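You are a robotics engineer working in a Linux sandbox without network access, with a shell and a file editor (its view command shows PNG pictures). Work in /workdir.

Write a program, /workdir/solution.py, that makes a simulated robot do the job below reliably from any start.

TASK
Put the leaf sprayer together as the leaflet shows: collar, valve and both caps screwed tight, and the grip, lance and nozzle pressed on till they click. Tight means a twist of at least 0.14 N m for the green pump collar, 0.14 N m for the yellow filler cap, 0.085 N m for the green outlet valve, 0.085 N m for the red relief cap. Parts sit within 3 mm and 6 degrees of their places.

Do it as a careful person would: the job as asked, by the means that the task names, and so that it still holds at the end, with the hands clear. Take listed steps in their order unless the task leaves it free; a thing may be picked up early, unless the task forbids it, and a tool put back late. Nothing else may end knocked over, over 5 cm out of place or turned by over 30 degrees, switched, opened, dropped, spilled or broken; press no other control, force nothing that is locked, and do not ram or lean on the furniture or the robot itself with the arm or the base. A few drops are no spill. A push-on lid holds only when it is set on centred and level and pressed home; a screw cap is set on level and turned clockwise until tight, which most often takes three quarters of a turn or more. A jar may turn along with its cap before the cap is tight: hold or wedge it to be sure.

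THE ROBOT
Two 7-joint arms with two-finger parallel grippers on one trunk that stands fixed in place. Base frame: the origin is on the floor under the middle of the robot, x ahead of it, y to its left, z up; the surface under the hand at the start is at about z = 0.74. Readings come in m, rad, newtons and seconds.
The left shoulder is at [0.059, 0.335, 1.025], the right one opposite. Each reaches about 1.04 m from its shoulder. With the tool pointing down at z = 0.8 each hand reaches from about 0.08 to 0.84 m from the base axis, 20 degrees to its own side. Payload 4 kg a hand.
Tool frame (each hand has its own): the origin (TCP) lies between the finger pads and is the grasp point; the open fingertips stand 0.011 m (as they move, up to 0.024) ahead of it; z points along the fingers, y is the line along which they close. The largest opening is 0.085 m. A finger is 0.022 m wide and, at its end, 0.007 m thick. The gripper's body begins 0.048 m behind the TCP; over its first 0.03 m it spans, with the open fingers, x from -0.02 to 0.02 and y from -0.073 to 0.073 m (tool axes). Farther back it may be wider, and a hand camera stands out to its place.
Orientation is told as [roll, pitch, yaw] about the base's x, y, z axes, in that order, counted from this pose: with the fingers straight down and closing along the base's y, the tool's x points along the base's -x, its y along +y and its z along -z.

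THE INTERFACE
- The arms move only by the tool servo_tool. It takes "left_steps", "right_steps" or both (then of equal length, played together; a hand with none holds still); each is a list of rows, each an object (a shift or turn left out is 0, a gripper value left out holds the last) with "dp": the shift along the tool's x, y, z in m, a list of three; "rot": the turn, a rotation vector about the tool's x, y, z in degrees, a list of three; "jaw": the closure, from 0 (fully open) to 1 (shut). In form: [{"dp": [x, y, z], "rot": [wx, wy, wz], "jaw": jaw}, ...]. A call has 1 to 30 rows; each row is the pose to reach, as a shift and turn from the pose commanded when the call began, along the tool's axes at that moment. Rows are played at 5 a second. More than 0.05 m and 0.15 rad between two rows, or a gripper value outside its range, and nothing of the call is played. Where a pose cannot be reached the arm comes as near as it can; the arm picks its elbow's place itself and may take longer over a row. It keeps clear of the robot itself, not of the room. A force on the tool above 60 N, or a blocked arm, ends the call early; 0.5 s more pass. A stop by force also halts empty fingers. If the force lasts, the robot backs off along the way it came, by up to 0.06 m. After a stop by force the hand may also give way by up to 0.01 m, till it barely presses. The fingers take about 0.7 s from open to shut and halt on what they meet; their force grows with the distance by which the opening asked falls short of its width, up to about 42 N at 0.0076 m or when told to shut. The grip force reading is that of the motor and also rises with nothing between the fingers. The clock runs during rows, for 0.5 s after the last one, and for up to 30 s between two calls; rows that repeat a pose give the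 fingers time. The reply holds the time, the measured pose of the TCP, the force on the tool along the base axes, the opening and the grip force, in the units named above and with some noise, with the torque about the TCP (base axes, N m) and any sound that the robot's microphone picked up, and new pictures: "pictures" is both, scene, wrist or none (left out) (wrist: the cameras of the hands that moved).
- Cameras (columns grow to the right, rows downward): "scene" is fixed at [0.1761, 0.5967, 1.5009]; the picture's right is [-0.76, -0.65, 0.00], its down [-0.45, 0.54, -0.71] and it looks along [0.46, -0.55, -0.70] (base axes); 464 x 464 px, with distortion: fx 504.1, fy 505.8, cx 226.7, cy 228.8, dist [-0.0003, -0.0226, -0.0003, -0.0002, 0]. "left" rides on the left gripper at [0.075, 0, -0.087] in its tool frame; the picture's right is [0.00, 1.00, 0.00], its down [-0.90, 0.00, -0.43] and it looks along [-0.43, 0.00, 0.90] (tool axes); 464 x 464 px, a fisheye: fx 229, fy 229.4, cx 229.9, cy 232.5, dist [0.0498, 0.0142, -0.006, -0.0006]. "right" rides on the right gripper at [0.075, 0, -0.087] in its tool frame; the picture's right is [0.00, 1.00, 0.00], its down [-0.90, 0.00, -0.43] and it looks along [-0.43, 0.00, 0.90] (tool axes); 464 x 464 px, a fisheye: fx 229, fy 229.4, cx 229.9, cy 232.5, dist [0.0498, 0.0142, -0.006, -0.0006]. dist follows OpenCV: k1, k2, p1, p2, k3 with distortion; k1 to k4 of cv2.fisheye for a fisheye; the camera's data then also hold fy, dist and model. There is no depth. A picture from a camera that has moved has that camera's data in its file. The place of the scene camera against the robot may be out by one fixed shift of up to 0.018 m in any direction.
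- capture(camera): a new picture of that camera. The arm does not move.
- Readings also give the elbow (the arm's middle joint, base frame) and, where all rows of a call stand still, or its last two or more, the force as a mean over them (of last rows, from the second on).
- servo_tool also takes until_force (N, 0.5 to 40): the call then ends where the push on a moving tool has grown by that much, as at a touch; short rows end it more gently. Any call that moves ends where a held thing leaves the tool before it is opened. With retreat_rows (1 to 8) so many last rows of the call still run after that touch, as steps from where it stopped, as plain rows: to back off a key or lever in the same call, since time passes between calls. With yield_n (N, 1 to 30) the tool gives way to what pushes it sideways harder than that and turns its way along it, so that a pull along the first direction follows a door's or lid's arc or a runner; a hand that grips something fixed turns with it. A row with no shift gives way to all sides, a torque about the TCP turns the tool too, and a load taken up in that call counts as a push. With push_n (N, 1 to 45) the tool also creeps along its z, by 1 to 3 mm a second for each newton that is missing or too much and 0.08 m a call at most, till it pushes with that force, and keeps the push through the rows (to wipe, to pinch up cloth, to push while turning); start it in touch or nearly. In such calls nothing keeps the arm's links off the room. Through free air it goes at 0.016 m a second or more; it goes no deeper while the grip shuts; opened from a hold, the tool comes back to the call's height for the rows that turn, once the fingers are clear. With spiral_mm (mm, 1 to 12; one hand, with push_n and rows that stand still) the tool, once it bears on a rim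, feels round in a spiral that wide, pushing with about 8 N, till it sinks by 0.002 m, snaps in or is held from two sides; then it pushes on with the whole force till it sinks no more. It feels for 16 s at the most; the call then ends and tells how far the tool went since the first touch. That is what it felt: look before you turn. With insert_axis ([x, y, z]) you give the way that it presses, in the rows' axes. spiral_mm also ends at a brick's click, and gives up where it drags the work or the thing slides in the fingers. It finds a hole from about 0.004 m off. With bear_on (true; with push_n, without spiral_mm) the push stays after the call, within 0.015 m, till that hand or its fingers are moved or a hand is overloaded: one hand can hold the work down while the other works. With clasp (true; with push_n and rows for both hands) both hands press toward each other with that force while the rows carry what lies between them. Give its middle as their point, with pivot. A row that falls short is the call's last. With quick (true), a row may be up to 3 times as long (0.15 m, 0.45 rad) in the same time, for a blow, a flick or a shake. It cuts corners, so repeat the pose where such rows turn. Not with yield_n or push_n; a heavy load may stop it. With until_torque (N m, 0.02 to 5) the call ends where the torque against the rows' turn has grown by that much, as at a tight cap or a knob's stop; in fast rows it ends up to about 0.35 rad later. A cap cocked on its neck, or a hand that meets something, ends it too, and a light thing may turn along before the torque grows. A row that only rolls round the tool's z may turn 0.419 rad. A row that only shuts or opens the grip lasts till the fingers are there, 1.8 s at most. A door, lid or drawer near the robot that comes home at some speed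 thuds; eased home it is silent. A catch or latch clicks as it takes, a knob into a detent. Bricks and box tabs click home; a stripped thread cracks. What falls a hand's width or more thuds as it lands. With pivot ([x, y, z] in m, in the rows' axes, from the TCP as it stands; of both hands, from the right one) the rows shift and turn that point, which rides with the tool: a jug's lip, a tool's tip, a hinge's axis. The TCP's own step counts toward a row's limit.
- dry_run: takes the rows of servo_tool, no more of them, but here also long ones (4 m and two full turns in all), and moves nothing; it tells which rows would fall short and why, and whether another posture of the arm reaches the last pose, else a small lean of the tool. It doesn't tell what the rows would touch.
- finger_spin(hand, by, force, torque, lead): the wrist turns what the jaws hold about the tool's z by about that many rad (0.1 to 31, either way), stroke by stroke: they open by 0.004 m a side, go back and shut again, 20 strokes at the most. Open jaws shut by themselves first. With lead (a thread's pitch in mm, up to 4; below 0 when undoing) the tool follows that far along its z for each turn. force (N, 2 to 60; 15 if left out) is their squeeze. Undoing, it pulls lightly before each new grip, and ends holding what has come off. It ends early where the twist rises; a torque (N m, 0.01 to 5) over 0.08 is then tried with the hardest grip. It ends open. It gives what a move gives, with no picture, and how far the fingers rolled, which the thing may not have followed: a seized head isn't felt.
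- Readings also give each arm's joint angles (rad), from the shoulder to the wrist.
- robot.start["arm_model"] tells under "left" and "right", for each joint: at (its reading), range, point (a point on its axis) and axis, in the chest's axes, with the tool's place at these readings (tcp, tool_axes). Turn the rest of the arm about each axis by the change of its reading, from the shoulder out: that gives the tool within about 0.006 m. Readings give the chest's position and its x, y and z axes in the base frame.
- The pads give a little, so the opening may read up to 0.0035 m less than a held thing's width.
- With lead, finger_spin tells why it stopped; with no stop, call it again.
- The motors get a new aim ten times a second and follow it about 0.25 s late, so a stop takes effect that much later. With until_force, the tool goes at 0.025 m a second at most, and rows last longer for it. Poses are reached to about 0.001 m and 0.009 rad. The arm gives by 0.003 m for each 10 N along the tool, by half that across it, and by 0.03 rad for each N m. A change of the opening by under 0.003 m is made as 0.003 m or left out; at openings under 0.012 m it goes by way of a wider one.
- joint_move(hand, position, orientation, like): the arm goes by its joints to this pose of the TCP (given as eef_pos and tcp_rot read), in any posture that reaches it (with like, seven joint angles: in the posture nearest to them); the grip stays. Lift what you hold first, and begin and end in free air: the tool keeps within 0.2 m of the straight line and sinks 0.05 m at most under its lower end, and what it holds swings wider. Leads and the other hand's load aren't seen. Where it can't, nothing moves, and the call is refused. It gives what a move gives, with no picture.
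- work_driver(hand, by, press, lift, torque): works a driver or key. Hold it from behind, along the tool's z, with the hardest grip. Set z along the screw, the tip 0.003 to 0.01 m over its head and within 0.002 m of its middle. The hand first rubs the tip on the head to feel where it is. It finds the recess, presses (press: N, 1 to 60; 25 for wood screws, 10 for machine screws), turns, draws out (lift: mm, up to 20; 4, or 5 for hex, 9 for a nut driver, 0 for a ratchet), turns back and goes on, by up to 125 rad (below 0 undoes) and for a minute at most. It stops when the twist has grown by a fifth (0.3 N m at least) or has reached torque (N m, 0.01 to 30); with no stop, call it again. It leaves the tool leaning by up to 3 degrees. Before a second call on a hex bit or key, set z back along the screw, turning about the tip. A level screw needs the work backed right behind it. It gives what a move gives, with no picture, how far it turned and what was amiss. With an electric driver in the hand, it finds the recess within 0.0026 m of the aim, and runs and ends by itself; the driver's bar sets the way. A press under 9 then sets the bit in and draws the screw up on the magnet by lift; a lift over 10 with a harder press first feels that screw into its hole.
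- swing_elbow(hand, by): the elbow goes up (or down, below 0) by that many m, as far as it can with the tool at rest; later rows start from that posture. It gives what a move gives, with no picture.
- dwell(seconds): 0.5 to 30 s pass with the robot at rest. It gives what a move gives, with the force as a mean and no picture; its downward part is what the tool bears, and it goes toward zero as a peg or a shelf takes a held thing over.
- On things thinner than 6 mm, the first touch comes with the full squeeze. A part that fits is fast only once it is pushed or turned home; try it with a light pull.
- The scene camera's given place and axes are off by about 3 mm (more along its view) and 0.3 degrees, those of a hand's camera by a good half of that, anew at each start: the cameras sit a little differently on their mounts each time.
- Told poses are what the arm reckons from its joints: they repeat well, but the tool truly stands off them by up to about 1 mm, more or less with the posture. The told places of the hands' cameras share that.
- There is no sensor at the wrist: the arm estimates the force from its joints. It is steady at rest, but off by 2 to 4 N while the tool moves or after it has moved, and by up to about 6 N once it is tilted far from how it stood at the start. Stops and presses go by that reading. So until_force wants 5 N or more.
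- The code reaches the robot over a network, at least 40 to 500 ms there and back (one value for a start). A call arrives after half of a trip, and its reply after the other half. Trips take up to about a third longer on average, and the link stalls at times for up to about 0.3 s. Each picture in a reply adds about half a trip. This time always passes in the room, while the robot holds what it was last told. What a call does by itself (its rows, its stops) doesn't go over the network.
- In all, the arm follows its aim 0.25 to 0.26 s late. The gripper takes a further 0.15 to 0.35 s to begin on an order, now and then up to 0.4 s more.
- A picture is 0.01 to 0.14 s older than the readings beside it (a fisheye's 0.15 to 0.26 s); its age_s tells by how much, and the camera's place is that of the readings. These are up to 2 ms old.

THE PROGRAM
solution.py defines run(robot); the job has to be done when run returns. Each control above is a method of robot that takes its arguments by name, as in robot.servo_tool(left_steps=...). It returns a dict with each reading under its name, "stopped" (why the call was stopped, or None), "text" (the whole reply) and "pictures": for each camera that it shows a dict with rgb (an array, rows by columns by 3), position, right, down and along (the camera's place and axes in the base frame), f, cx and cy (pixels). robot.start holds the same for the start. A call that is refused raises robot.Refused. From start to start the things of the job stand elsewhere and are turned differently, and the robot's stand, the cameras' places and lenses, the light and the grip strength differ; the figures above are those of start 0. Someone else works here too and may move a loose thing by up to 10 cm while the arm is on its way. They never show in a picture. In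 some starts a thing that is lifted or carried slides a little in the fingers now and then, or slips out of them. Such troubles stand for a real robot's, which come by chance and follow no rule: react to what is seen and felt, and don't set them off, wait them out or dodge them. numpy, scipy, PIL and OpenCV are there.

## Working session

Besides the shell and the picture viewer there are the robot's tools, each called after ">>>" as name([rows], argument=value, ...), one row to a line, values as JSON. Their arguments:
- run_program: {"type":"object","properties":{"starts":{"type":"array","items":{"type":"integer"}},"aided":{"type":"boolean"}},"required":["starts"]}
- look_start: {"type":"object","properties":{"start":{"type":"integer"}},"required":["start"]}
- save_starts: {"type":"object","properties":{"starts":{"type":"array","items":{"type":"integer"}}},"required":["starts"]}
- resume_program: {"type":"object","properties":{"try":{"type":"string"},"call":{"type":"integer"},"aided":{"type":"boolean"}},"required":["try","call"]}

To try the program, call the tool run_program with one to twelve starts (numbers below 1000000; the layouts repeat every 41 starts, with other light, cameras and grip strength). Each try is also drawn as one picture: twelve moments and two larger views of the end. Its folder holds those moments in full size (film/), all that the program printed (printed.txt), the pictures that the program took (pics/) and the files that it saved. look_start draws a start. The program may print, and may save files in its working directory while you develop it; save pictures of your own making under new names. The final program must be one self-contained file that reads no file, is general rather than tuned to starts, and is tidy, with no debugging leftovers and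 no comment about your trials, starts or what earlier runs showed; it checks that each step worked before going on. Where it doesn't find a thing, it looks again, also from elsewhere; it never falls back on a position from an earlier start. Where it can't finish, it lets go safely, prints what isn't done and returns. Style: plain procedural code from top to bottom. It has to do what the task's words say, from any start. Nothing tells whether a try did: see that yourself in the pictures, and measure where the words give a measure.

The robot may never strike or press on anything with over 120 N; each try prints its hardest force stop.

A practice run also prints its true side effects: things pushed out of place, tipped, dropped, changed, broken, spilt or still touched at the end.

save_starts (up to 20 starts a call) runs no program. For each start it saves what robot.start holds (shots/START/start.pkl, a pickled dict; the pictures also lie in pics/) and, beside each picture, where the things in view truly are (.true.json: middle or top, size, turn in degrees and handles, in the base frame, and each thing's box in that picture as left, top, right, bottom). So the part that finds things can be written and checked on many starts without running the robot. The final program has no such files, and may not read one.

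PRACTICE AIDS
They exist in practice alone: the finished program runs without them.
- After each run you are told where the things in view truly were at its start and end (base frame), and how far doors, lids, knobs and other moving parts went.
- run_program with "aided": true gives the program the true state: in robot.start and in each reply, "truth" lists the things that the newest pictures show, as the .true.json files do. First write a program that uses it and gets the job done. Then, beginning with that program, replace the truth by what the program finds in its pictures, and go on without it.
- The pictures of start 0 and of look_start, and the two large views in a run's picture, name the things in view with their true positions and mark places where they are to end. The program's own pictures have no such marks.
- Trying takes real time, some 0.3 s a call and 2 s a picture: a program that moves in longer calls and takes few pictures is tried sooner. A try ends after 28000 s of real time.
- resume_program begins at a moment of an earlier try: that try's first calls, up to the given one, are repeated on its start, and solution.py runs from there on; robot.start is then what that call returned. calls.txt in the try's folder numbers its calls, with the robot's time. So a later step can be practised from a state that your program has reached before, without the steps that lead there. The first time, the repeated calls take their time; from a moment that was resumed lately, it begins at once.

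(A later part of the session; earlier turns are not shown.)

```bash
cd /workdir; wc -l src/*.py dev/*.py; cat src/a_const.py src/b_geom.py
```

```text
    99 src/a_const.py
   206 src/b_geom.py
    72 src/c_world.py
   253 src/d_motion.py
   223 src/e_vision.py
   165 src/f_find.py
   156 src/g_look.py
   205 src/h_plan.py
   371 src/i_steps.py
    39 dev/cam.py
    32 dev/col.py
    38 dev/collect.py
     5 dev/ds.py
    23 dev/e0.py
    21 dev/e1.py
    15 dev/e_close.py
    27 dev/events.py
    23 dev/exp.py
    19 dev/fake.py
    13 dev/idx.py
    24 dev/lib0.py
    48 dev/lib1.py
    97 dev/log.py
     7 dev/mont.py
    29 dev/pics.py
    37 dev/ports.py
    31 dev/prof.py
    74 dev/sim.py
     6 dev/snap.py
    19 dev/t1.py
    18 dev/t10.py
    24 dev/t11.py
    21 dev/t12.py
     8 dev/t13.py
    14 dev/t14.py
     7 dev/t15.py
     9 dev/t16.py
    12 dev/t17.py
    14 dev/t2.py
    16 dev/t3.py
    12 dev/t4.py
    13 dev/t5.py
    17 dev/t6.py
    33 dev/t7.py
    14 dev/t8.py
     9 dev/t9.py
     6 dev/truth.py
     7 dev/up.py
    36 dev/vt.py
    33 dev/x1.py
    37 dev/x2.py
  2737 total
"""Puts the leaf sprayer together as its leaflet shows.

Lengths are in mm and angles in degrees; only joint angles are in rad. A pose is a 4 x 4 matrix.
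A part's own frame has its origin in the middle of its lower end and its z along its axis.
"""
import functools
from types import SimpleNamespace

import cv2
import numpy as np
from scipy import ndimage
from scipy.spatial.transform import Rotation

X, Y, Z = np.eye(3)
DOWNWARD = np.diag([-1.0, 1.0, -1.0, 1.0])
HANDS = ("left", "right")
NOTHING = np.zeros((0, 16))

SHOULDER = np.array([60.0, 330.0, 1025.0])
UPPER_ARM, FOREARM, WRIST_TO_TCP, REACH = 420.8, 314.3, 309.5, 718
JOINT_LIMITS = np.array([2.0, 2.1, 2.9, 2.45, 2.3, 1.95, 2.85])
JOINT_STIFFNESS = 1.16e6  # N mm per rad
FULL_OPENING = 85.2
CAMERA = np.array([75.0, 0.0, -87.0])

TABLE_TOP, BOARD_TOP, TANK_HEIGHT = 740.0, 748.6, 95.0
HOVER = 16
THREAD_LEAD, FREE_TURN = 3, 700  # mm a turn; the degrees that a cap goes before it begins to bind
TANK_WEIGHT, TANK_HOLD = 3, 0.018  # N; the twist in N m that friction holds the tank against, for each N on it

# The stands on the board, from its middle: x, y, radius, height.
STANDS = [(70, 340, 13, 20), (60, 260, 19, 10), (60, 180, 21, 20), (100, -350, 13, 30),
          (-70, 335, 14, 14), (-110, 245, 15, 5), (-110, -305, 13, 10)]

# The tank's necks: x, y, and their turned sections as for the parts.
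PUMP, FILLER, RELIEF, OUTLET = (0, 58), (0, -60), (-36, 0), (36, 0)
NECKS = {PUMP: [(95, 115, 21.5), (115, 122, 16.75)], FILLER: [(95, 113, 25)],
         RELIEF: [(95, 112, 9.5)], OUTLET: [(95, 112, 9.5)]}
BORES = {PUMP: (120.9, 14.3), FILLER: (111.9, 20.4), RELIEF: (109.6, 6.1), OUTLET: (109.6, 6.1)}

# The parts in the leaflet's order.
#   sections: turned sections (from z, to z, radius[, radius at the upper end]); colours: one for each section
#   holes: rims (z, radius) in the end faces
#   width, bands: the opening at which the fingers hold it, and the stretches of its axis where they may
#   neck, mouth, rest: where it goes, the height at which it meets its partner, the height at which it comes to rest
#   drop: how far it may fall when it is let go; home: its height once it is screwed or pressed on
#   twist: the least twist in N m, for those that are screwed on
PARTS = {
    "seal": dict(sections=[(0, 8, 21.5)], colours=["coral"], holes=[(0, 17.5), (8, 17.5)],
                 width=8, bands=[(0, 8)], neck=PUMP, mouth=122, rest=115.2, drop=7.5),
    "barrel": dict(sections=[(0, 88, 13.75), (88, 96, 21)], colours=["black"] * 2, holes=[(96, 11.8)],
                   width=42, bands=[(88, 96)], neck=PUMP, mouth=123, rest=35.4, drop=6),
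    "ball": dict(sections=[(0, 18.8, 9.4)], colours=["blue"], holes=[],
                 width=19, bands=[(5.4, 13.4)], neck=PUMP, mouth=131.4, rest=39, drop=91),
    "plunger": dict(sections=[(0, 11, 10.5), (11, 107, 4), (107, 109, 4, 2.5)], colours=["coral", None, None], holes=[],
                    width=8, bands=[(75, 107)], neck=PUMP, mouth=131.4, rest=57.9, drop=0),
    "collar": dict(sections=[(0, 33, 26.7)], colours=["green"], holes=[(0, 22), (33, 4.7)],
                   width=54, bands=[(0, 33)], neck=PUMP, mouth=167, rest=110.9, drop=1, home=104.9, twist=0.14),
    "grip": dict(sections=[(0, 14, 9.5), (14, 24, 20), (24, 29, 20, 15)], colours=["black"] * 3, holes=[],
                 width=40, bands=[(14, 24)], neck=PUMP, mouth=167, rest=156, drop=0, home=154.9),
    "poppet": dict(sections=[(0, 18, 5.5), (18, 28, 9.5)], colours=["brass"] * 2, holes=[],
                   width=19, bands=[(18, 28)], neck=RELIEF, mouth=112, rest=93.4, drop=4),
    "strainer": dict(sections=[(0, 3, 18, 20), (3, 42, 20), (42, 52, 25)], colours=["white"] * 3, holes=[(52, 17.5)],
                     width=50, bands=[(42, 52)], neck=FILLER, mouth=113, rest=70.4, drop=5),
    "red cap": dict(sections=[(0, 28, 14.75)], colours=["red"], holes=[(0, 10.25), (28, 2)],
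                    width=30, bands=[(0, 28)], neck=RELIEF, mouth=122, rest=106.4, drop=1, home=100.4, twist=0.085),
    "yellow cap": dict(sections=[(0, 27, 29.5)], colours=["yellow"], holes=[(0, 25.25)],
                       width=59, bands=[(0, 27)], neck=FILLER, mouth=123, rest=107, drop=1, home=100.9, twist=0.14),
    "dip tube": dict(sections=[(0, 80, 4.5), (80, 96, 5.6), (96, 106, 9.5)], colours=["white"] * 3, holes=[(106, 2.5)],
                     width=19, bands=[(96, 106)], neck=OUTLET, mouth=112, rest=15.4, drop=4),
    "valve": dict(sections=[(0, 20, 15), (20, 24, 15, 12.6), (24, 45, 12.6), (45, 59, 10.6)], colours=["green"] * 4,
                  holes=[(0, 10.7), (59, 5.2)],
                  width=21, bands=[(45, 59)], neck=OUTLET, mouth=122, rest=105.9, drop=1, home=99.9, twist=0.085),
    "lance": dict(sections=[(0, 12, 4.75), (12, 29, 9), (29, 75, 4.5), (75, 89, 8)], colours=["brass"] * 4, holes=[(89, 5)],
                  width=16, bands=[(75, 89)], neck=OUTLET, mouth=159, rest=147.9, drop=0, home=146.9),
    "filter": dict(sections=[(0, 11, 4.3), (11, 19, 7.9)], colours=[None, "blue"], holes=[(19, 2)],
                   width=16, bands=[(11, 19)], neck=OUTLET, mouth=236, rest=224.9, drop=1),
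    "nozzle": dict(sections=[(0, 32, 12), (32, 34, 12, 10)], colours=["orange"] * 2, holes=[(0, 8.5)],
                   width=24, bands=[(0, 32), (0, 17)], neck=OUTLET, mouth=244, rest=230.6, drop=0, home=225),
}

# The nozzle's spout points along its x: the height of the spout's axis, and its sections.
SPOUT_HEIGHT, SPOUT = 26, [(10, 21, 6.5), (21, 26, 6.5, 3)]

# Colours by hue, saturation and value against the tank's white: a shade has the colour where all terms are above 0.
COLOURS = {
    "red": lambda h, s, v: [(h + 14) / 5, (13 - h) / 4, (s - 0.33) / 0.1, (v - 0.1) / 0.1],
    "coral": lambda h, s, v: [(h - 4) / 4, (21 - h) / 4, (s + 0.3 * v - 0.74) / 0.1, (v - 0.12) / 0.1],
    "orange": lambda h, s, v: [(h - 11) / 4, (31 - h) / 4, (s + 0.45 * v - h / 100 - 0.73) / 0.1, (v - 0.15) / 0.1],
    "brass": lambda h, s, v: [(h - 27) / 4, (72 - h) / 5, (v - 0.1) / 0.1, (s - 0.13) / 0.1,
                              np.maximum((s + 0.3 * v - 0.83) / 0.1, np.minimum((h - 44) / 4, (v - 0.9) / 0.1))],
    "yellow": lambda h, s, v: [(h + 20 * s - 48) / 4, (58 - h) / 5, (s + 0.3 * v - 0.73) / 0.1, (v - 0.15) / 0.1],
    "green": lambda h, s, v: [(h - 65) / 15, (170 - h) / 15, (s - 0.15) / 0.1, (v - 0.04) / 0.05],
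    "blue": lambda h, s, v: [(h - 200) / 10, (262 - h) / 10, (s - 0.18) / 0.1, (v - 0.12) / 0.1],
    "black": lambda h, s, v: [(np.maximum(0.55 - 0.58 * s, 0.22) - v) / 0.1],
    "white": lambda h, s, v: [(0.52 - s - 0.33 * np.minimum(v, 1)) / 0.1, (v - 0.33) / 0.1],
}

state = SimpleNamespace()


# ---------------------------------------------------------------- geometry

def unit(v):
    return v / np.sqrt(np.square(v).sum(-1, keepdims=True) + 1e-24)


def pose(p=(0, 0, 0), R=np.eye(3)):
    T = np.eye(4)
    T[:3, :3], T[:3, 3] = R, p
    return T


def turn(axis, degrees):
    """A pose that turns about an axis through the origin."""
    return pose(R=cv2.Rodrigues(np.radians(np.multiply(axis, degrees)))[0])


def inverse(T):
    return pose(-T[:3, 3] @ T[:3, :3], T[:3, :3].T)


def carry(T, points):
    return np.asarray(points, float) @ T[:3, :3].T + T[:3, 3]


def shifted(T, by):
    return pose(T[:3, 3] + by, T[:3, :3])


def nudged(T, step):
    """T shifted by step[:3] (mm) and turned about its own origin by step[3:] (degrees)."""
    return pose(T[:3, 3] + step[:3], turn(step[3:6], 1)[:3, :3] @ T[:3, :3])


def swung(T, point, degrees):
    """T turned about the upright line through the point."""
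    return pose(point) @ turn(Z, degrees) @ pose(-point) @ T


def angle(a, b):
    return np.degrees(np.arccos(np.clip(np.dot(a, b), -1, 1)))


def gap(A, B):
    """Distance (mm) and angle (degrees) between two poses."""
    return np.linalg.norm(A[:3, 3] - B[:3, 3]), angle(1, (np.sum(A[:3, :3] * B[:3, :3]) - 1) / 2)


def heading(v):
    return np.degrees(np.arctan2(v[1], v[0]))


def wrapped(degrees):
    return (degrees + 180) % 360 - 180


def line(A, B, step=40, bend=8):
    """Poses on the straight way from A to B, without A."""
    far, bent = gap(A, B)
    n = int(max(far / step, bent / bend)) + 1
    whole = np.r_[B[:3, 3] - A[:3, 3], Rotation.from_matrix(B[:3, :3] @ A[:3, :3].T).as_rotvec(degrees=True)]
    return [nudged(A, whole * k / n) for k in range(1, n + 1)]


# A solid is a row: its pose (3 x 4), its three half sizes, and 1 for a cylinder or 0 for a box.

def box(x0, x1, y0, y1, z0, z1, cylinder=0):
    low, high = np.array([x0, y0, z0], float), np.array([x1, y1, z1], float)
    return np.r_[pose((low + high) / 2)[:3].ravel(), abs(high - low) / 2, cylinder]


def cylinder(r, z0, z1, x=0, y=0):
    return box(x - r, x + r, y - r, y + r, z0, z1, 1)


def placed(T, solids):
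    solids = np.array(solids, float).reshape(-1, 16)
    frames = T[:3, :3] @ solids[:, :12].reshape(-1, 3, 4)
    frames[:, :, 3] += T[:3, 3]
    return np.c_[frames.reshape(-1, 12), solids[:, 12:]]


def within(solids, points):
    """The points in the frame of each solid."""
    frames = solids[:, :12].reshape(-1, 3, 4)
    return (points - frames[:, None, :, 3]) @ frames[:, :, :3]


def distances(solids, points):
    """Signed distance from each solid to each point."""
    p = abs(within(solids, points))
    curved = solids[:, 15] > 0
    p[curved, :, 0] = np.hypot(p[curved, :, 0], p[curved, :, 1])
    p[curved, :, 1] = 0
    p -= solids[:, None, 12:15]
    return np.linalg.norm(np.maximum(p, 0), axis=2) + np.minimum(p.max(2), 0)


def clearance(solids, points, enough=25):
    """The least distance between the solids and the points, counted up to enough."""
    groups = np.resize(points, (len(points) // 24 + 1, 24, 3))
    centres = groups.mean(1)
    near = distances(solids, centres) < np.sqrt(np.square(groups - centres[:, None]).sum(2).max(1)) + enough
    return min(enough, distances(solids[near.any(1)], groups[near.any(0)].reshape(-1, 3)).min()) if near.any() else enough


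def hidden(solids, eye, points, grow=0.0):
    """Which of the points lie behind a solid as seen from the eye."""
    if len(solids) > 8 and len(points):
        centre = points.mean(0)
        spread = np.linalg.norm(points - centre, axis=1).max()
        along = np.linspace(eye, centre, 16)
        room = np.linspace(0, spread, 16) + np.linalg.norm(centre - eye) / 30 + abs(grow) * 2
        solids = solids[(distances(solids, along) < room).any(1)]
    o = within(solids, eye[None])
    d = within(solids, points) - o + 1e-9
    half = solids[:, None, 12:15] + grow
    a, b = (-half - o) / d, (half - o) / d
    a, b = np.minimum(a, b).T, np.maximum(a, b).T
    enter, leave = np.maximum(np.maximum(a[0], a[1]), a[2]).T, np.minimum(np.minimum(b[0], b[1]), b[2]).T
    dd = d[..., 0] ** 2 + d[..., 1] ** 2
    middle = -(o[..., 0] * d[..., 0] + o[..., 1] * d[..., 1]) / dd
    spread = middle ** 2 - (o[..., 0] ** 2 + o[..., 1] ** 2 - half[..., 0] ** 2) / dd
    spread = np.where(solids[:, 15:] > 0, np.sqrt(np.maximum(spread, 0)), np.inf)
    enter, leave = np.maximum(enter, middle - spread), np.minimum(leave, middle + spread)
    return ((enter < leave) & (enter < 1) & (leave > 0)).any(0)


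def skin(solids, spacing, grow=0):
    """Points that cover the surface of the solids."""
    points = []
    for s in solids:
        axes = [np.linspace(-h, h, int(2 * h / spacing) + 2) for h in s[12:15] + grow]
        p = np.stack(np.meshgrid(*axes), -1).reshape(-1, 3)
        p = p[(abs(p) > s[12:15] + grow - 1e-6).any(1)]
        if s[15]:
            p[:, :2] = unit(p[:, :2]) * abs(p[:, :2]).max(1, keepdims=True)
        points.append(carry(s[:12].reshape(3, 4), p))
    return np.vstack(points)


# ---------------------------------------------------------------- the hand and the arm

def tip(width):
    """How far the fingertips stand ahead of the TCP at this opening."""
    return np.sqrt(57.5 ** 2 - (width / 2 - 5.5) ** 2) - 33


def link(y0, z0, y1, z1, half_thickness, half_width):
    length = np.hypot(y1 - y0, z1 - z0)
    T = pose((0, y0, z0)) @ turn(X, np.degrees(np.arctan2(y0 - y1, z1 - z0)))
    return placed(T, box(-half_width, half_width, -half_thickness, half_thickness, -3, length + 3))[0]


@functools.lru_cache(None)
def hand_shape(width):
    """The hand at this opening in its tool frame: the solids, and points on their skin."""
    y, z = width / 2, tip(width)
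    finger = [box(-11, 11, y, y + 7.5, z - 38, z), box(-8, 8, y + 7, y + 13.5, z - 38, z - 6)]
    links = [link(y + 9, z - 34, y + 25, z - 50, 6, 13), link(y + 25, z - 50, 59 + width / 20, -64 - width / 4, 6, 13),
             link(y + 7, z - 45, 13, -77, 5, 19), link(59 + width / 20, -64 - width / 4, 30, -84, 6, 13)]
    finger, links = [np.vstack([s, placed(turn(Z, 180), s)]) for s in (finger, links)]
    body = np.array([box(-20, 20, -22, 22, -70, -48), box(-32, 32, -40, 40, -100, -66), cylinder(40, -160, -96),
                     cylinder(46, -330, -160), box(-58, -30, -19, 19, -123, -83), box(35, 84, -46, 46, -166, -128)])
    camera = np.array([box(60, 97, -18, 18, -118, -81)])
    points = np.vstack([skin(finger, 5), skin(links, 9, 1), skin(body[:1], 9), skin(body[1:], 15, 4), skin(camera, 10, 4)])
    return np.vstack([finger, links, body]), points


def mirrored(hand, T):
    """The right arm is the mirror image of the left one."""
    return T * np.outer([1, -1, 1, 1], [1, -1, 1, 1]) if hand == "right" else T


def posture(hand, T, like=None, beyond=0):
    """Joint angles, elbow up, that put the tool at T, or None. With like: the nearest ones, whatever the limits.

    The limits leave some room in reserve; beyond tells what share of it may be used.
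    """
    T = mirrored(hand, T)
    w = T[:3, 3] - WRIST_TO_TCP * T[:3, 2] - SHOULDER
    far = np.linalg.norm(w)
    if like is None and not 290 - 10 * beyond < far < REACH + 12 * beyond:
        return None
    q1 = -np.arctan2(w[1], w[0])
    q4 = np.arccos(np.clip((far ** 2 - UPPER_ARM ** 2 - FOREARM ** 2) / (2 * UPPER_ARM * FOREARM), -1, 1))
    q2 = np.arccos(w[2] / far) - np.arctan2(FOREARM * np.sin(q4), UPPER_ARM + FOREARM * np.cos(q4))
    c, s, cp, sp = np.cos(q1), np.sin(q1), np.cos(q2 + q4), np.sin(q2 + q4)
    M = np.array([[cp * c, -cp * s, -sp], [s, c, 0], [sp * c, -sp * s, cp]]) @ T[:3, :3]
    found = []
    for bend in (1, -1):
        q5, q7 = np.arctan2(bend * M[1, 2], bend * M[0, 2]), np.arctan2(-bend * M[2, 1], bend * M[2, 0])
        q = np.array([q1, q2, 0, q4, q5, bend * np.arccos(np.clip(M[2, 2], -1, 1)), q7])
        if like is not None:
            found.append(q + 2 * np.pi * np.round((like - q) / (2 * np.pi)))
        elif (abs(q) < JOINT_LIMITS + 0.12 * beyond).all():
            return q
    return min(found, key=lambda q: abs(q - like).sum(), default=None)


def tool_pose(hand, q):
    q = np.degrees(q)
    T = pose(SHOULDER) @ turn(Z, -q[0]) @ turn(Y, q[1]) @ pose(UPPER_ARM * Z) @ turn(Z, q[2]) @ turn(Y, q[3])
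    return mirrored(hand, T @ pose(FOREARM * Z) @ turn(Z, q[4]) @ turn(Y, q[5]) @ turn(Z, q[6] + 180) @ pose(WRIST_TO_TCP * Z))
```

```bash
cd /workdir; cat src/c_world.py src/d_motion.py
```

```text
# ---------------------------------------------------------------- what stands on the table

def height(name):
    return PARTS[name]["sections"][-1][1]


def middle(name, T):
    return carry(T, height(name) / 2 * Z)


def spun_like(name, T, like):
    """The pose T of a part; a round one is turned about its axis to be as near as it can to the pose like."""
    return T if name == "nozzle" else T @ turn(Z, heading(T[:3, :3].T @ like[:3, 0]))


def turned_pieces(name):
    """The frame, the section and the colour of each turned piece of a part."""
    pieces = [(np.eye(4), s, colour or "plain") for s, colour in zip(PARTS[name]["sections"], PARTS[name]["colours"])]
    return pieces + [(pose(SPOUT_HEIGHT * Z) @ turn(Y, 90), s, "orange") for s in SPOUT if name == "nozzle"]


@functools.lru_cache(None)
def part_solids(name):
    if name == "seal":
        return np.vstack([placed(turn(Z, a), box(17.5, 21.3, -3, 3, 0, 8)) for a in range(0, 360, 15)])
    return np.vstack([placed(frame, cylinder((s[2] + s[-1]) / 2, s[0], s[1])) for frame, s, _ in turned_pieces(name)])


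@functools.lru_cache(None)
def part_skin(name):
    return skin(part_solids(name), 6)


def tank_solids(skip=None):
    """The tank with all that is on it so far, in its own frame."""
    solids = [box(-60, 60, -100, 100, 0, TANK_HEIGHT), box(-8, 8, -152, -100, 24, 88)]
    solids += [cylinder(r, z0, z1, *neck) for neck, sections in NECKS.items() for z0, z1, r in sections]
    return np.vstack(solids + [placed(T, part_solids(name)) for name, T in state.mounted.items() if name != skip])


def screens(name):
    """What may hide this part from a camera: the leaflet, the stands, the tank and the other parts."""
    leaflet = placed(pose((178, 0, -9)) @ turn(Y, 28), box(0, 60, 25, 495, -20, 315))
    fixed = np.vstack([leaflet] + [cylinder(r, 0, h, x, y) for x, y, r, h in STANDS])
    others = [placed(T, part_solids(n)) for n, T in state.loose.items() if n != name]
    return np.vstack([placed(state.board, fixed), placed(state.tank, tank_solids(name))] + others)


def obstacles(skip=None):
    """All that the hands keep clear of. Till the tank is found, that is the whole space where it may stand."""
    table = box(200, 1200, -1200, 1200, 600, TABLE_TOP)
    if state.tank is None:
        return np.array([table, box(400, 900, -600, 600, 600, TABLE_TOP + 140), box(770, 1100, -100, 600, 600, 1020)])
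    return np.vstack([table, placed(state.board, box(-150, 150, -400, 400, -20, 0)), screens(skip)])


def floor_under(point):
    """The height of the table, the board or the tank's top at this place."""
    if (abs(carry(inverse(state.tank), point)[:2]) < [60, 100]).all():
        return BOARD_TOP + TANK_HEIGHT
    return BOARD_TOP if (abs(carry(inverse(state.board), point)[:2]) < [150, 400]).all() else TABLE_TOP


def floors_near(point, radius=12):
    return [floor_under(point + radius * d) for d in (X, -X, Y, -Y)]


def on_neck(name, z):
    """The pose in the tank's frame of a part that stands on its neck at this height."""
    return pose((*PARTS[name]["neck"], z)) @ turn(Z, 180)


# ---------------------------------------------------------------- moving

class Trouble(Exception):
    """A step did not go as planned."""


def order(control, **arguments):
    try:
        state.reading = getattr(state.robot, control)(**arguments)
    except state.robot.Refused as refusal:
        raise Trouble("the robot refused a move (%s)" % refusal)
    state.clicked |= any(sound in str(state.reading.get("heard")) for sound in ("click", "snap"))
    return state.reading


def measured(hand):
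    R = Rotation.from_euler("xyz", state.reading[hand + "_tcp_rot"]).as_matrix()
    return pose(np.multiply(state.reading[hand + "_eef_pos"], 1000), R) @ DOWNWARD


def joints(hand):
    return np.array(state.reading[hand + "_joint angles"], float)


def opening(hand):
    return 1000 * state.reading[hand + "_grip_width"]


def force(hand):
    return np.array(state.reading.get(hand + "_mean force", state.reading[hand + "_wrist_force"]), float)


def other(hand):
    return HANDS[hand == "left"]


def jaw(width):
    return float(np.clip(1 - width / FULL_OPENING, 0, 1))


def set_jaws(hand, width):
    order("servo_tool", **{hand + "_steps": [{"jaw": jaw(width)}]})
    return opening(hand)


def play(hand, poses, width=None, **options):
    """Plays the poses as rows and keeps track of the commanded pose. False if the rows were stopped."""
    while poses:
        start, rows = state.aim[hand], []
        for T in poses[:30]:
            D = inverse(start) @ T
            rot = Rotation.from_matrix(D[:3, :3]).as_rotvec(degrees=True)
            rows.append({"dp": (D[:3, 3] / 1000).tolist(), "rot": rot.tolist()})
            if width is not None:
                rows[-1]["jaw"] = jaw(width)
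            if np.linalg.norm(rot) > 150:
                break
        played, poses = poses[:len(rows)], poses[len(rows):]
        reply = order("servo_tool", **{hand + "_steps": rows}, **options)
        state.aim[hand] = played[-1]
        if reply["stopped"]:
            here = measured(hand)
            way = [T for A, B in zip([start] + played, played) for T in line(A, B, 0.3, 0.3)]
            on_the_way = "row's line" in reply["text"]
            state.aim[hand] = min(way, key=lambda T: np.hypot(*gap(T, here))) if on_the_way else here
            return False
    return True


def settle(hand):
    """With the tool in free air, its measured pose tells what the commanded one is. True if they agreed."""
    here = measured(hand)
    far, bent = gap(here, state.aim[hand])
    state.aim[hand] = here if far > 1.5 or bent > 1.2 else line(state.aim[hand], here, far / 2.5 + 1e-6, 360)[0]
    return far < 3 and bent < 2


def through(hand, goals, step):
    return [T for A, B in zip((state.aim[hand], *goals), goals) for T in line(A, B, step)]


def glide(hand, *goals, width=None, step=25):
    """Moves through free air along straight lines."""
    way = through(hand, goals, step)
    arrived = play(hand, way + way[-1:], width)
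    return settle(hand) and arrived


def feel(hand, *goals, step=4.5, newtons=7):
    """Moves slowly through the goals and stops at a touch. Gives how far short of the last one the tool stands."""
    play(hand, through(hand, goals, step), until_force=newtons)
    return gap(measured(hand), goals[-1])[0]


def pushing(hand, T, newtons):
    """The pose to command so that the tool, held at T, pushes straight down with this force: the arm gives."""
    push = -newtons * Z
    step = np.r_[0.15 * (push + T[:3, 2] * (T[:3, 2] @ push)), 0, 0, 0]
    elbow = np.multiply(state.reading[hand + "_elbow"], 1000)
    for joint in (mirrored(hand, pose(SHOULDER))[:3, 3], elbow, carry(T, -WRIST_TO_TCP * Z)):
        give = np.cross(T[:3, 3] - joint, push) / JOINT_STIFFNESS
        step += np.r_[np.cross(give, T[:3, 3] - joint), np.degrees(give)]
    return nudged(T, step)


def load(hand, width=None):
    """Points that cover the hand and what it holds, in the tool's frame."""
    points = hand_shape(round(opening(hand) if width is None else width))[1]
    if state.held.get(hand):
        name, T = state.held[hand]
        points = np.vstack([points, carry(T, part_skin(name))])
    return points


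def hand_solids(hand):
    return placed(measured(hand), hand_shape(round(opening(hand)))[0])


def raised(hand, T, points, level):
    """T lifted until all the points are above the level, and kept where the arm is neither stretched nor upright."""
    T = mirrored(hand, shifted(T, max(0, level - carry(T, points)[:, 2].min()) * Z))
    w = T[:3, 3] - WRIST_TO_TCP * T[:3, 2] - SHOULDER
    out = np.hypot(w[0], w[1])
    nearest = 0.22 * UPPER_ARM + np.sqrt(max(FOREARM ** 2 - (0.975 * UPPER_ARM - w[2]) ** 2, 0))
    farthest = np.sqrt(max((REACH - 1) ** 2 - w[2] ** 2, 0))
    return mirrored(hand, shifted(T, (np.clip(out, nearest, farthest) - out) * unit(w * [1, 1, 0])))


def swing(hand, A, B, qa, qb):
    """The tool's poses while the joints go evenly from qa to qb."""
    n = int(abs(qb - qa).max() / 0.02) + 2
    off = A[:3, 3] - tool_pose(hand, qa)[:3, 3]
    fine = [shifted(tool_pose(hand, qa + (qb - qa) * k / n), off * (1 - k / n)) for k in range(1, n)] + [B]
    way, last = [], A
    for T, following in zip(fine, fine[1:]):
        far, bent = gap(last, following)
        if far > 42 or bent > 7.8:
            way, last = way + line(last, T, 45, 8.2), T
    return way + line(last, B, 45, 8.2)


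def is_free(start, way, points, solids, margin):
    """Whether the way keeps the margin, or at least as much room as there is at its ends."""
    margin = min([margin] + [clearance(solids, carry(T, points)) - 1 for T in (start, way[-1])])
    fine = (T for A, B in zip([start] + way, way) for T in line(A, B, 15, 5))
    return all(clearance(solids, carry(T, points), max(margin, 0)) >= margin for T in fine)


def route(hand, goal, points):
    """A free way to the goal: the poses up, across and down, and the joint angles at the end of the way across."""
    start, solids = state.aim[hand], np.vstack([obstacles(), hand_solids(other(hand))])
    q_start, q_goal = posture(hand, start, joints(hand)), posture(hand, goal)
    q_goal = posture(hand, goal, beyond=1) if q_goal is None else q_goal
    if q_goal is None:
        raise Trouble("the %s hand does not reach its place" % hand)
    far, bent = gap(start, goal)
    if far < 110 and abs(q_goal - q_start).max() < 0.6 and is_free(start, line(start, goal), points, solids, 8):
        return [], line(start, goal), [], q_goal
    turned_over = q_start[5] * q_goal[5] < 0
    for level in TABLE_TOP + np.array([125, 160, 200, 240, 290, 340]):
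        A, B = raised(hand, start, points, level), raised(hand, goal, points, level)
        qa, qb = posture(hand, A, q_start), posture(hand, B, q_goal)
        up, across, down = line(start, A), swing(hand, A, B, qa, qb), line(B, goal)
        blanket = box(200, 1200, -1200, 1200, 600, TABLE_TOP + (150 if turned_over else 100))
        if (is_free(start, up, points, solids, 10) and is_free(B, down, points, solids, 10)
                and all(clearance(np.vstack([solids, blanket]), carry(T, points), 60) > (50 if turned_over else 18)
                        for P, Q in zip([A] + across, across) for T in line(P, Q, 20, 5))):
            return up, across, down, qb
    raise Trouble("no free way for the %s hand" % hand)


def by_joints(hand, T, q):
    """Goes to T in the posture q, from and to places high above the table."""
    rpy = Rotation.from_matrix((T @ DOWNWARD)[:3, :3]).as_euler("xyz")
    order("joint_move", hand=hand, position=(T[:3, 3] / 1000).tolist(), orientation=rpy.tolist(), like=q.tolist())
    state.aim[hand] = T


def travel(hand, goal, width=None):
    """Takes the hand to the goal around all that is known, after the other hand has made room."""
    if state.at_work == other(hand):
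        park(other(hand))
    state.at_work = hand
    points = load(hand) if width is None else np.vstack([load(hand), load(hand, width)])
    for attempt in range(3):
        up, across, down, q = route(hand, goal, points)
        if up and (attempt or q[5] * joints(hand)[5] < 0):
            arrived = play(hand, up)
            if arrived:
                by_joints(hand, across[-1], q)
                arrived = play(hand, down + [goal], width)
        else:
            way = up + across + down
            way = [T for before, T in zip([state.aim[hand]] + way, way) if max(gap(before, T)) > 0.01]
            arrived = play(hand, way + [goal], width)
        if not arrived:
            settle(hand)
            raise Trouble("the %s hand was stopped on its way" % hand)
        if settle(hand):
            if abs(joints(hand)[2]) > 0.9 and joints(hand)[1] > 0.45:
                order("swing_elbow", hand=hand, by=0.3)
                settle(hand)
            return
    raise Trouble("the %s hand does not get to its place" % hand)


def park(hand):
    state.at_work = hand
    for yaw in sorted((90, 180, 250), key=lambda a: abs(wrapped(a - heading(-mirrored(hand, state.aim[hand])[:3, 0])))):
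        goal = mirrored(hand, pose((480, 560, 1000)) @ turn(Z, yaw) @ DOWNWARD)
        if posture(hand, goal) is not None:
            travel(hand, goal)
            break
    state.at_work = None


def effort(hand, q, before=None):
    """A price for a posture: for its distance from the one before, a nearly straight wrist and a stretched elbow."""
    before = joints(hand) if before is None else before
    return (0.35 * abs(q - before).max() + 1.5 * (q[5] * before[5] < 0) + 12 * max(0, 0.5 - abs(q[5]))
            + 4 * max(0, 0.7 - q[3]) + 10 * max(0, 0.3 - q[1]) + 2 * max(0, abs(q[6]) - 2.5))


def viewpoint(target, distance, hands, unlike, slope):
    """The hand and tool pose from which the target is best seen.

    If possible that is not from the places in unlike, and at least slope degrees away from straight above.
    """
    solids, choices = obstacles(), []
    blockers = solids[distances(solids, target[None])[:, 0] > 12]
    for hand in hands:
        outward = unit((target - SHOULDER * [1, 1 if hand == "left" else -1, 1]) * [1, 1, 0])
        for lean in range(0, 60, 12):
            for yaw in range(0, 360, 20):
                T = pose(target) @ turn(np.cross(outward, Z), lean) @ turn(Z, yaw) @ DOWNWARD @ pose((-18, 0, -distance))
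                q = posture(hand, T)
                if q is not None:
                    sight = unit(carry(T, CAMERA) - target)
                    alike = sum(max(0, 32 - angle(sight, unit(eye - target))) for eye in unlike)
                    change = 2.5 * (state.at_work == other(hand))
                    steep = max(0, slope - angle(sight, Z))
                    choices.append((lean / 20 + effort(hand, q) + (alike + steep) / 6 + change, hand, T))
    best = None
    for price, hand, T in sorted(choices, key=lambda c: c[0]):
        if best and price >= best[0]:
            break
        if clearance(solids, carry(T, load(hand))) > 14:
            price += 8 * hidden(blockers, carry(T, CAMERA), target + 12 * np.array([X, -X, Y, -Y])).mean()
            if not best or price < best[0]:
                best = price, hand, T
    return best and best[1:]
```

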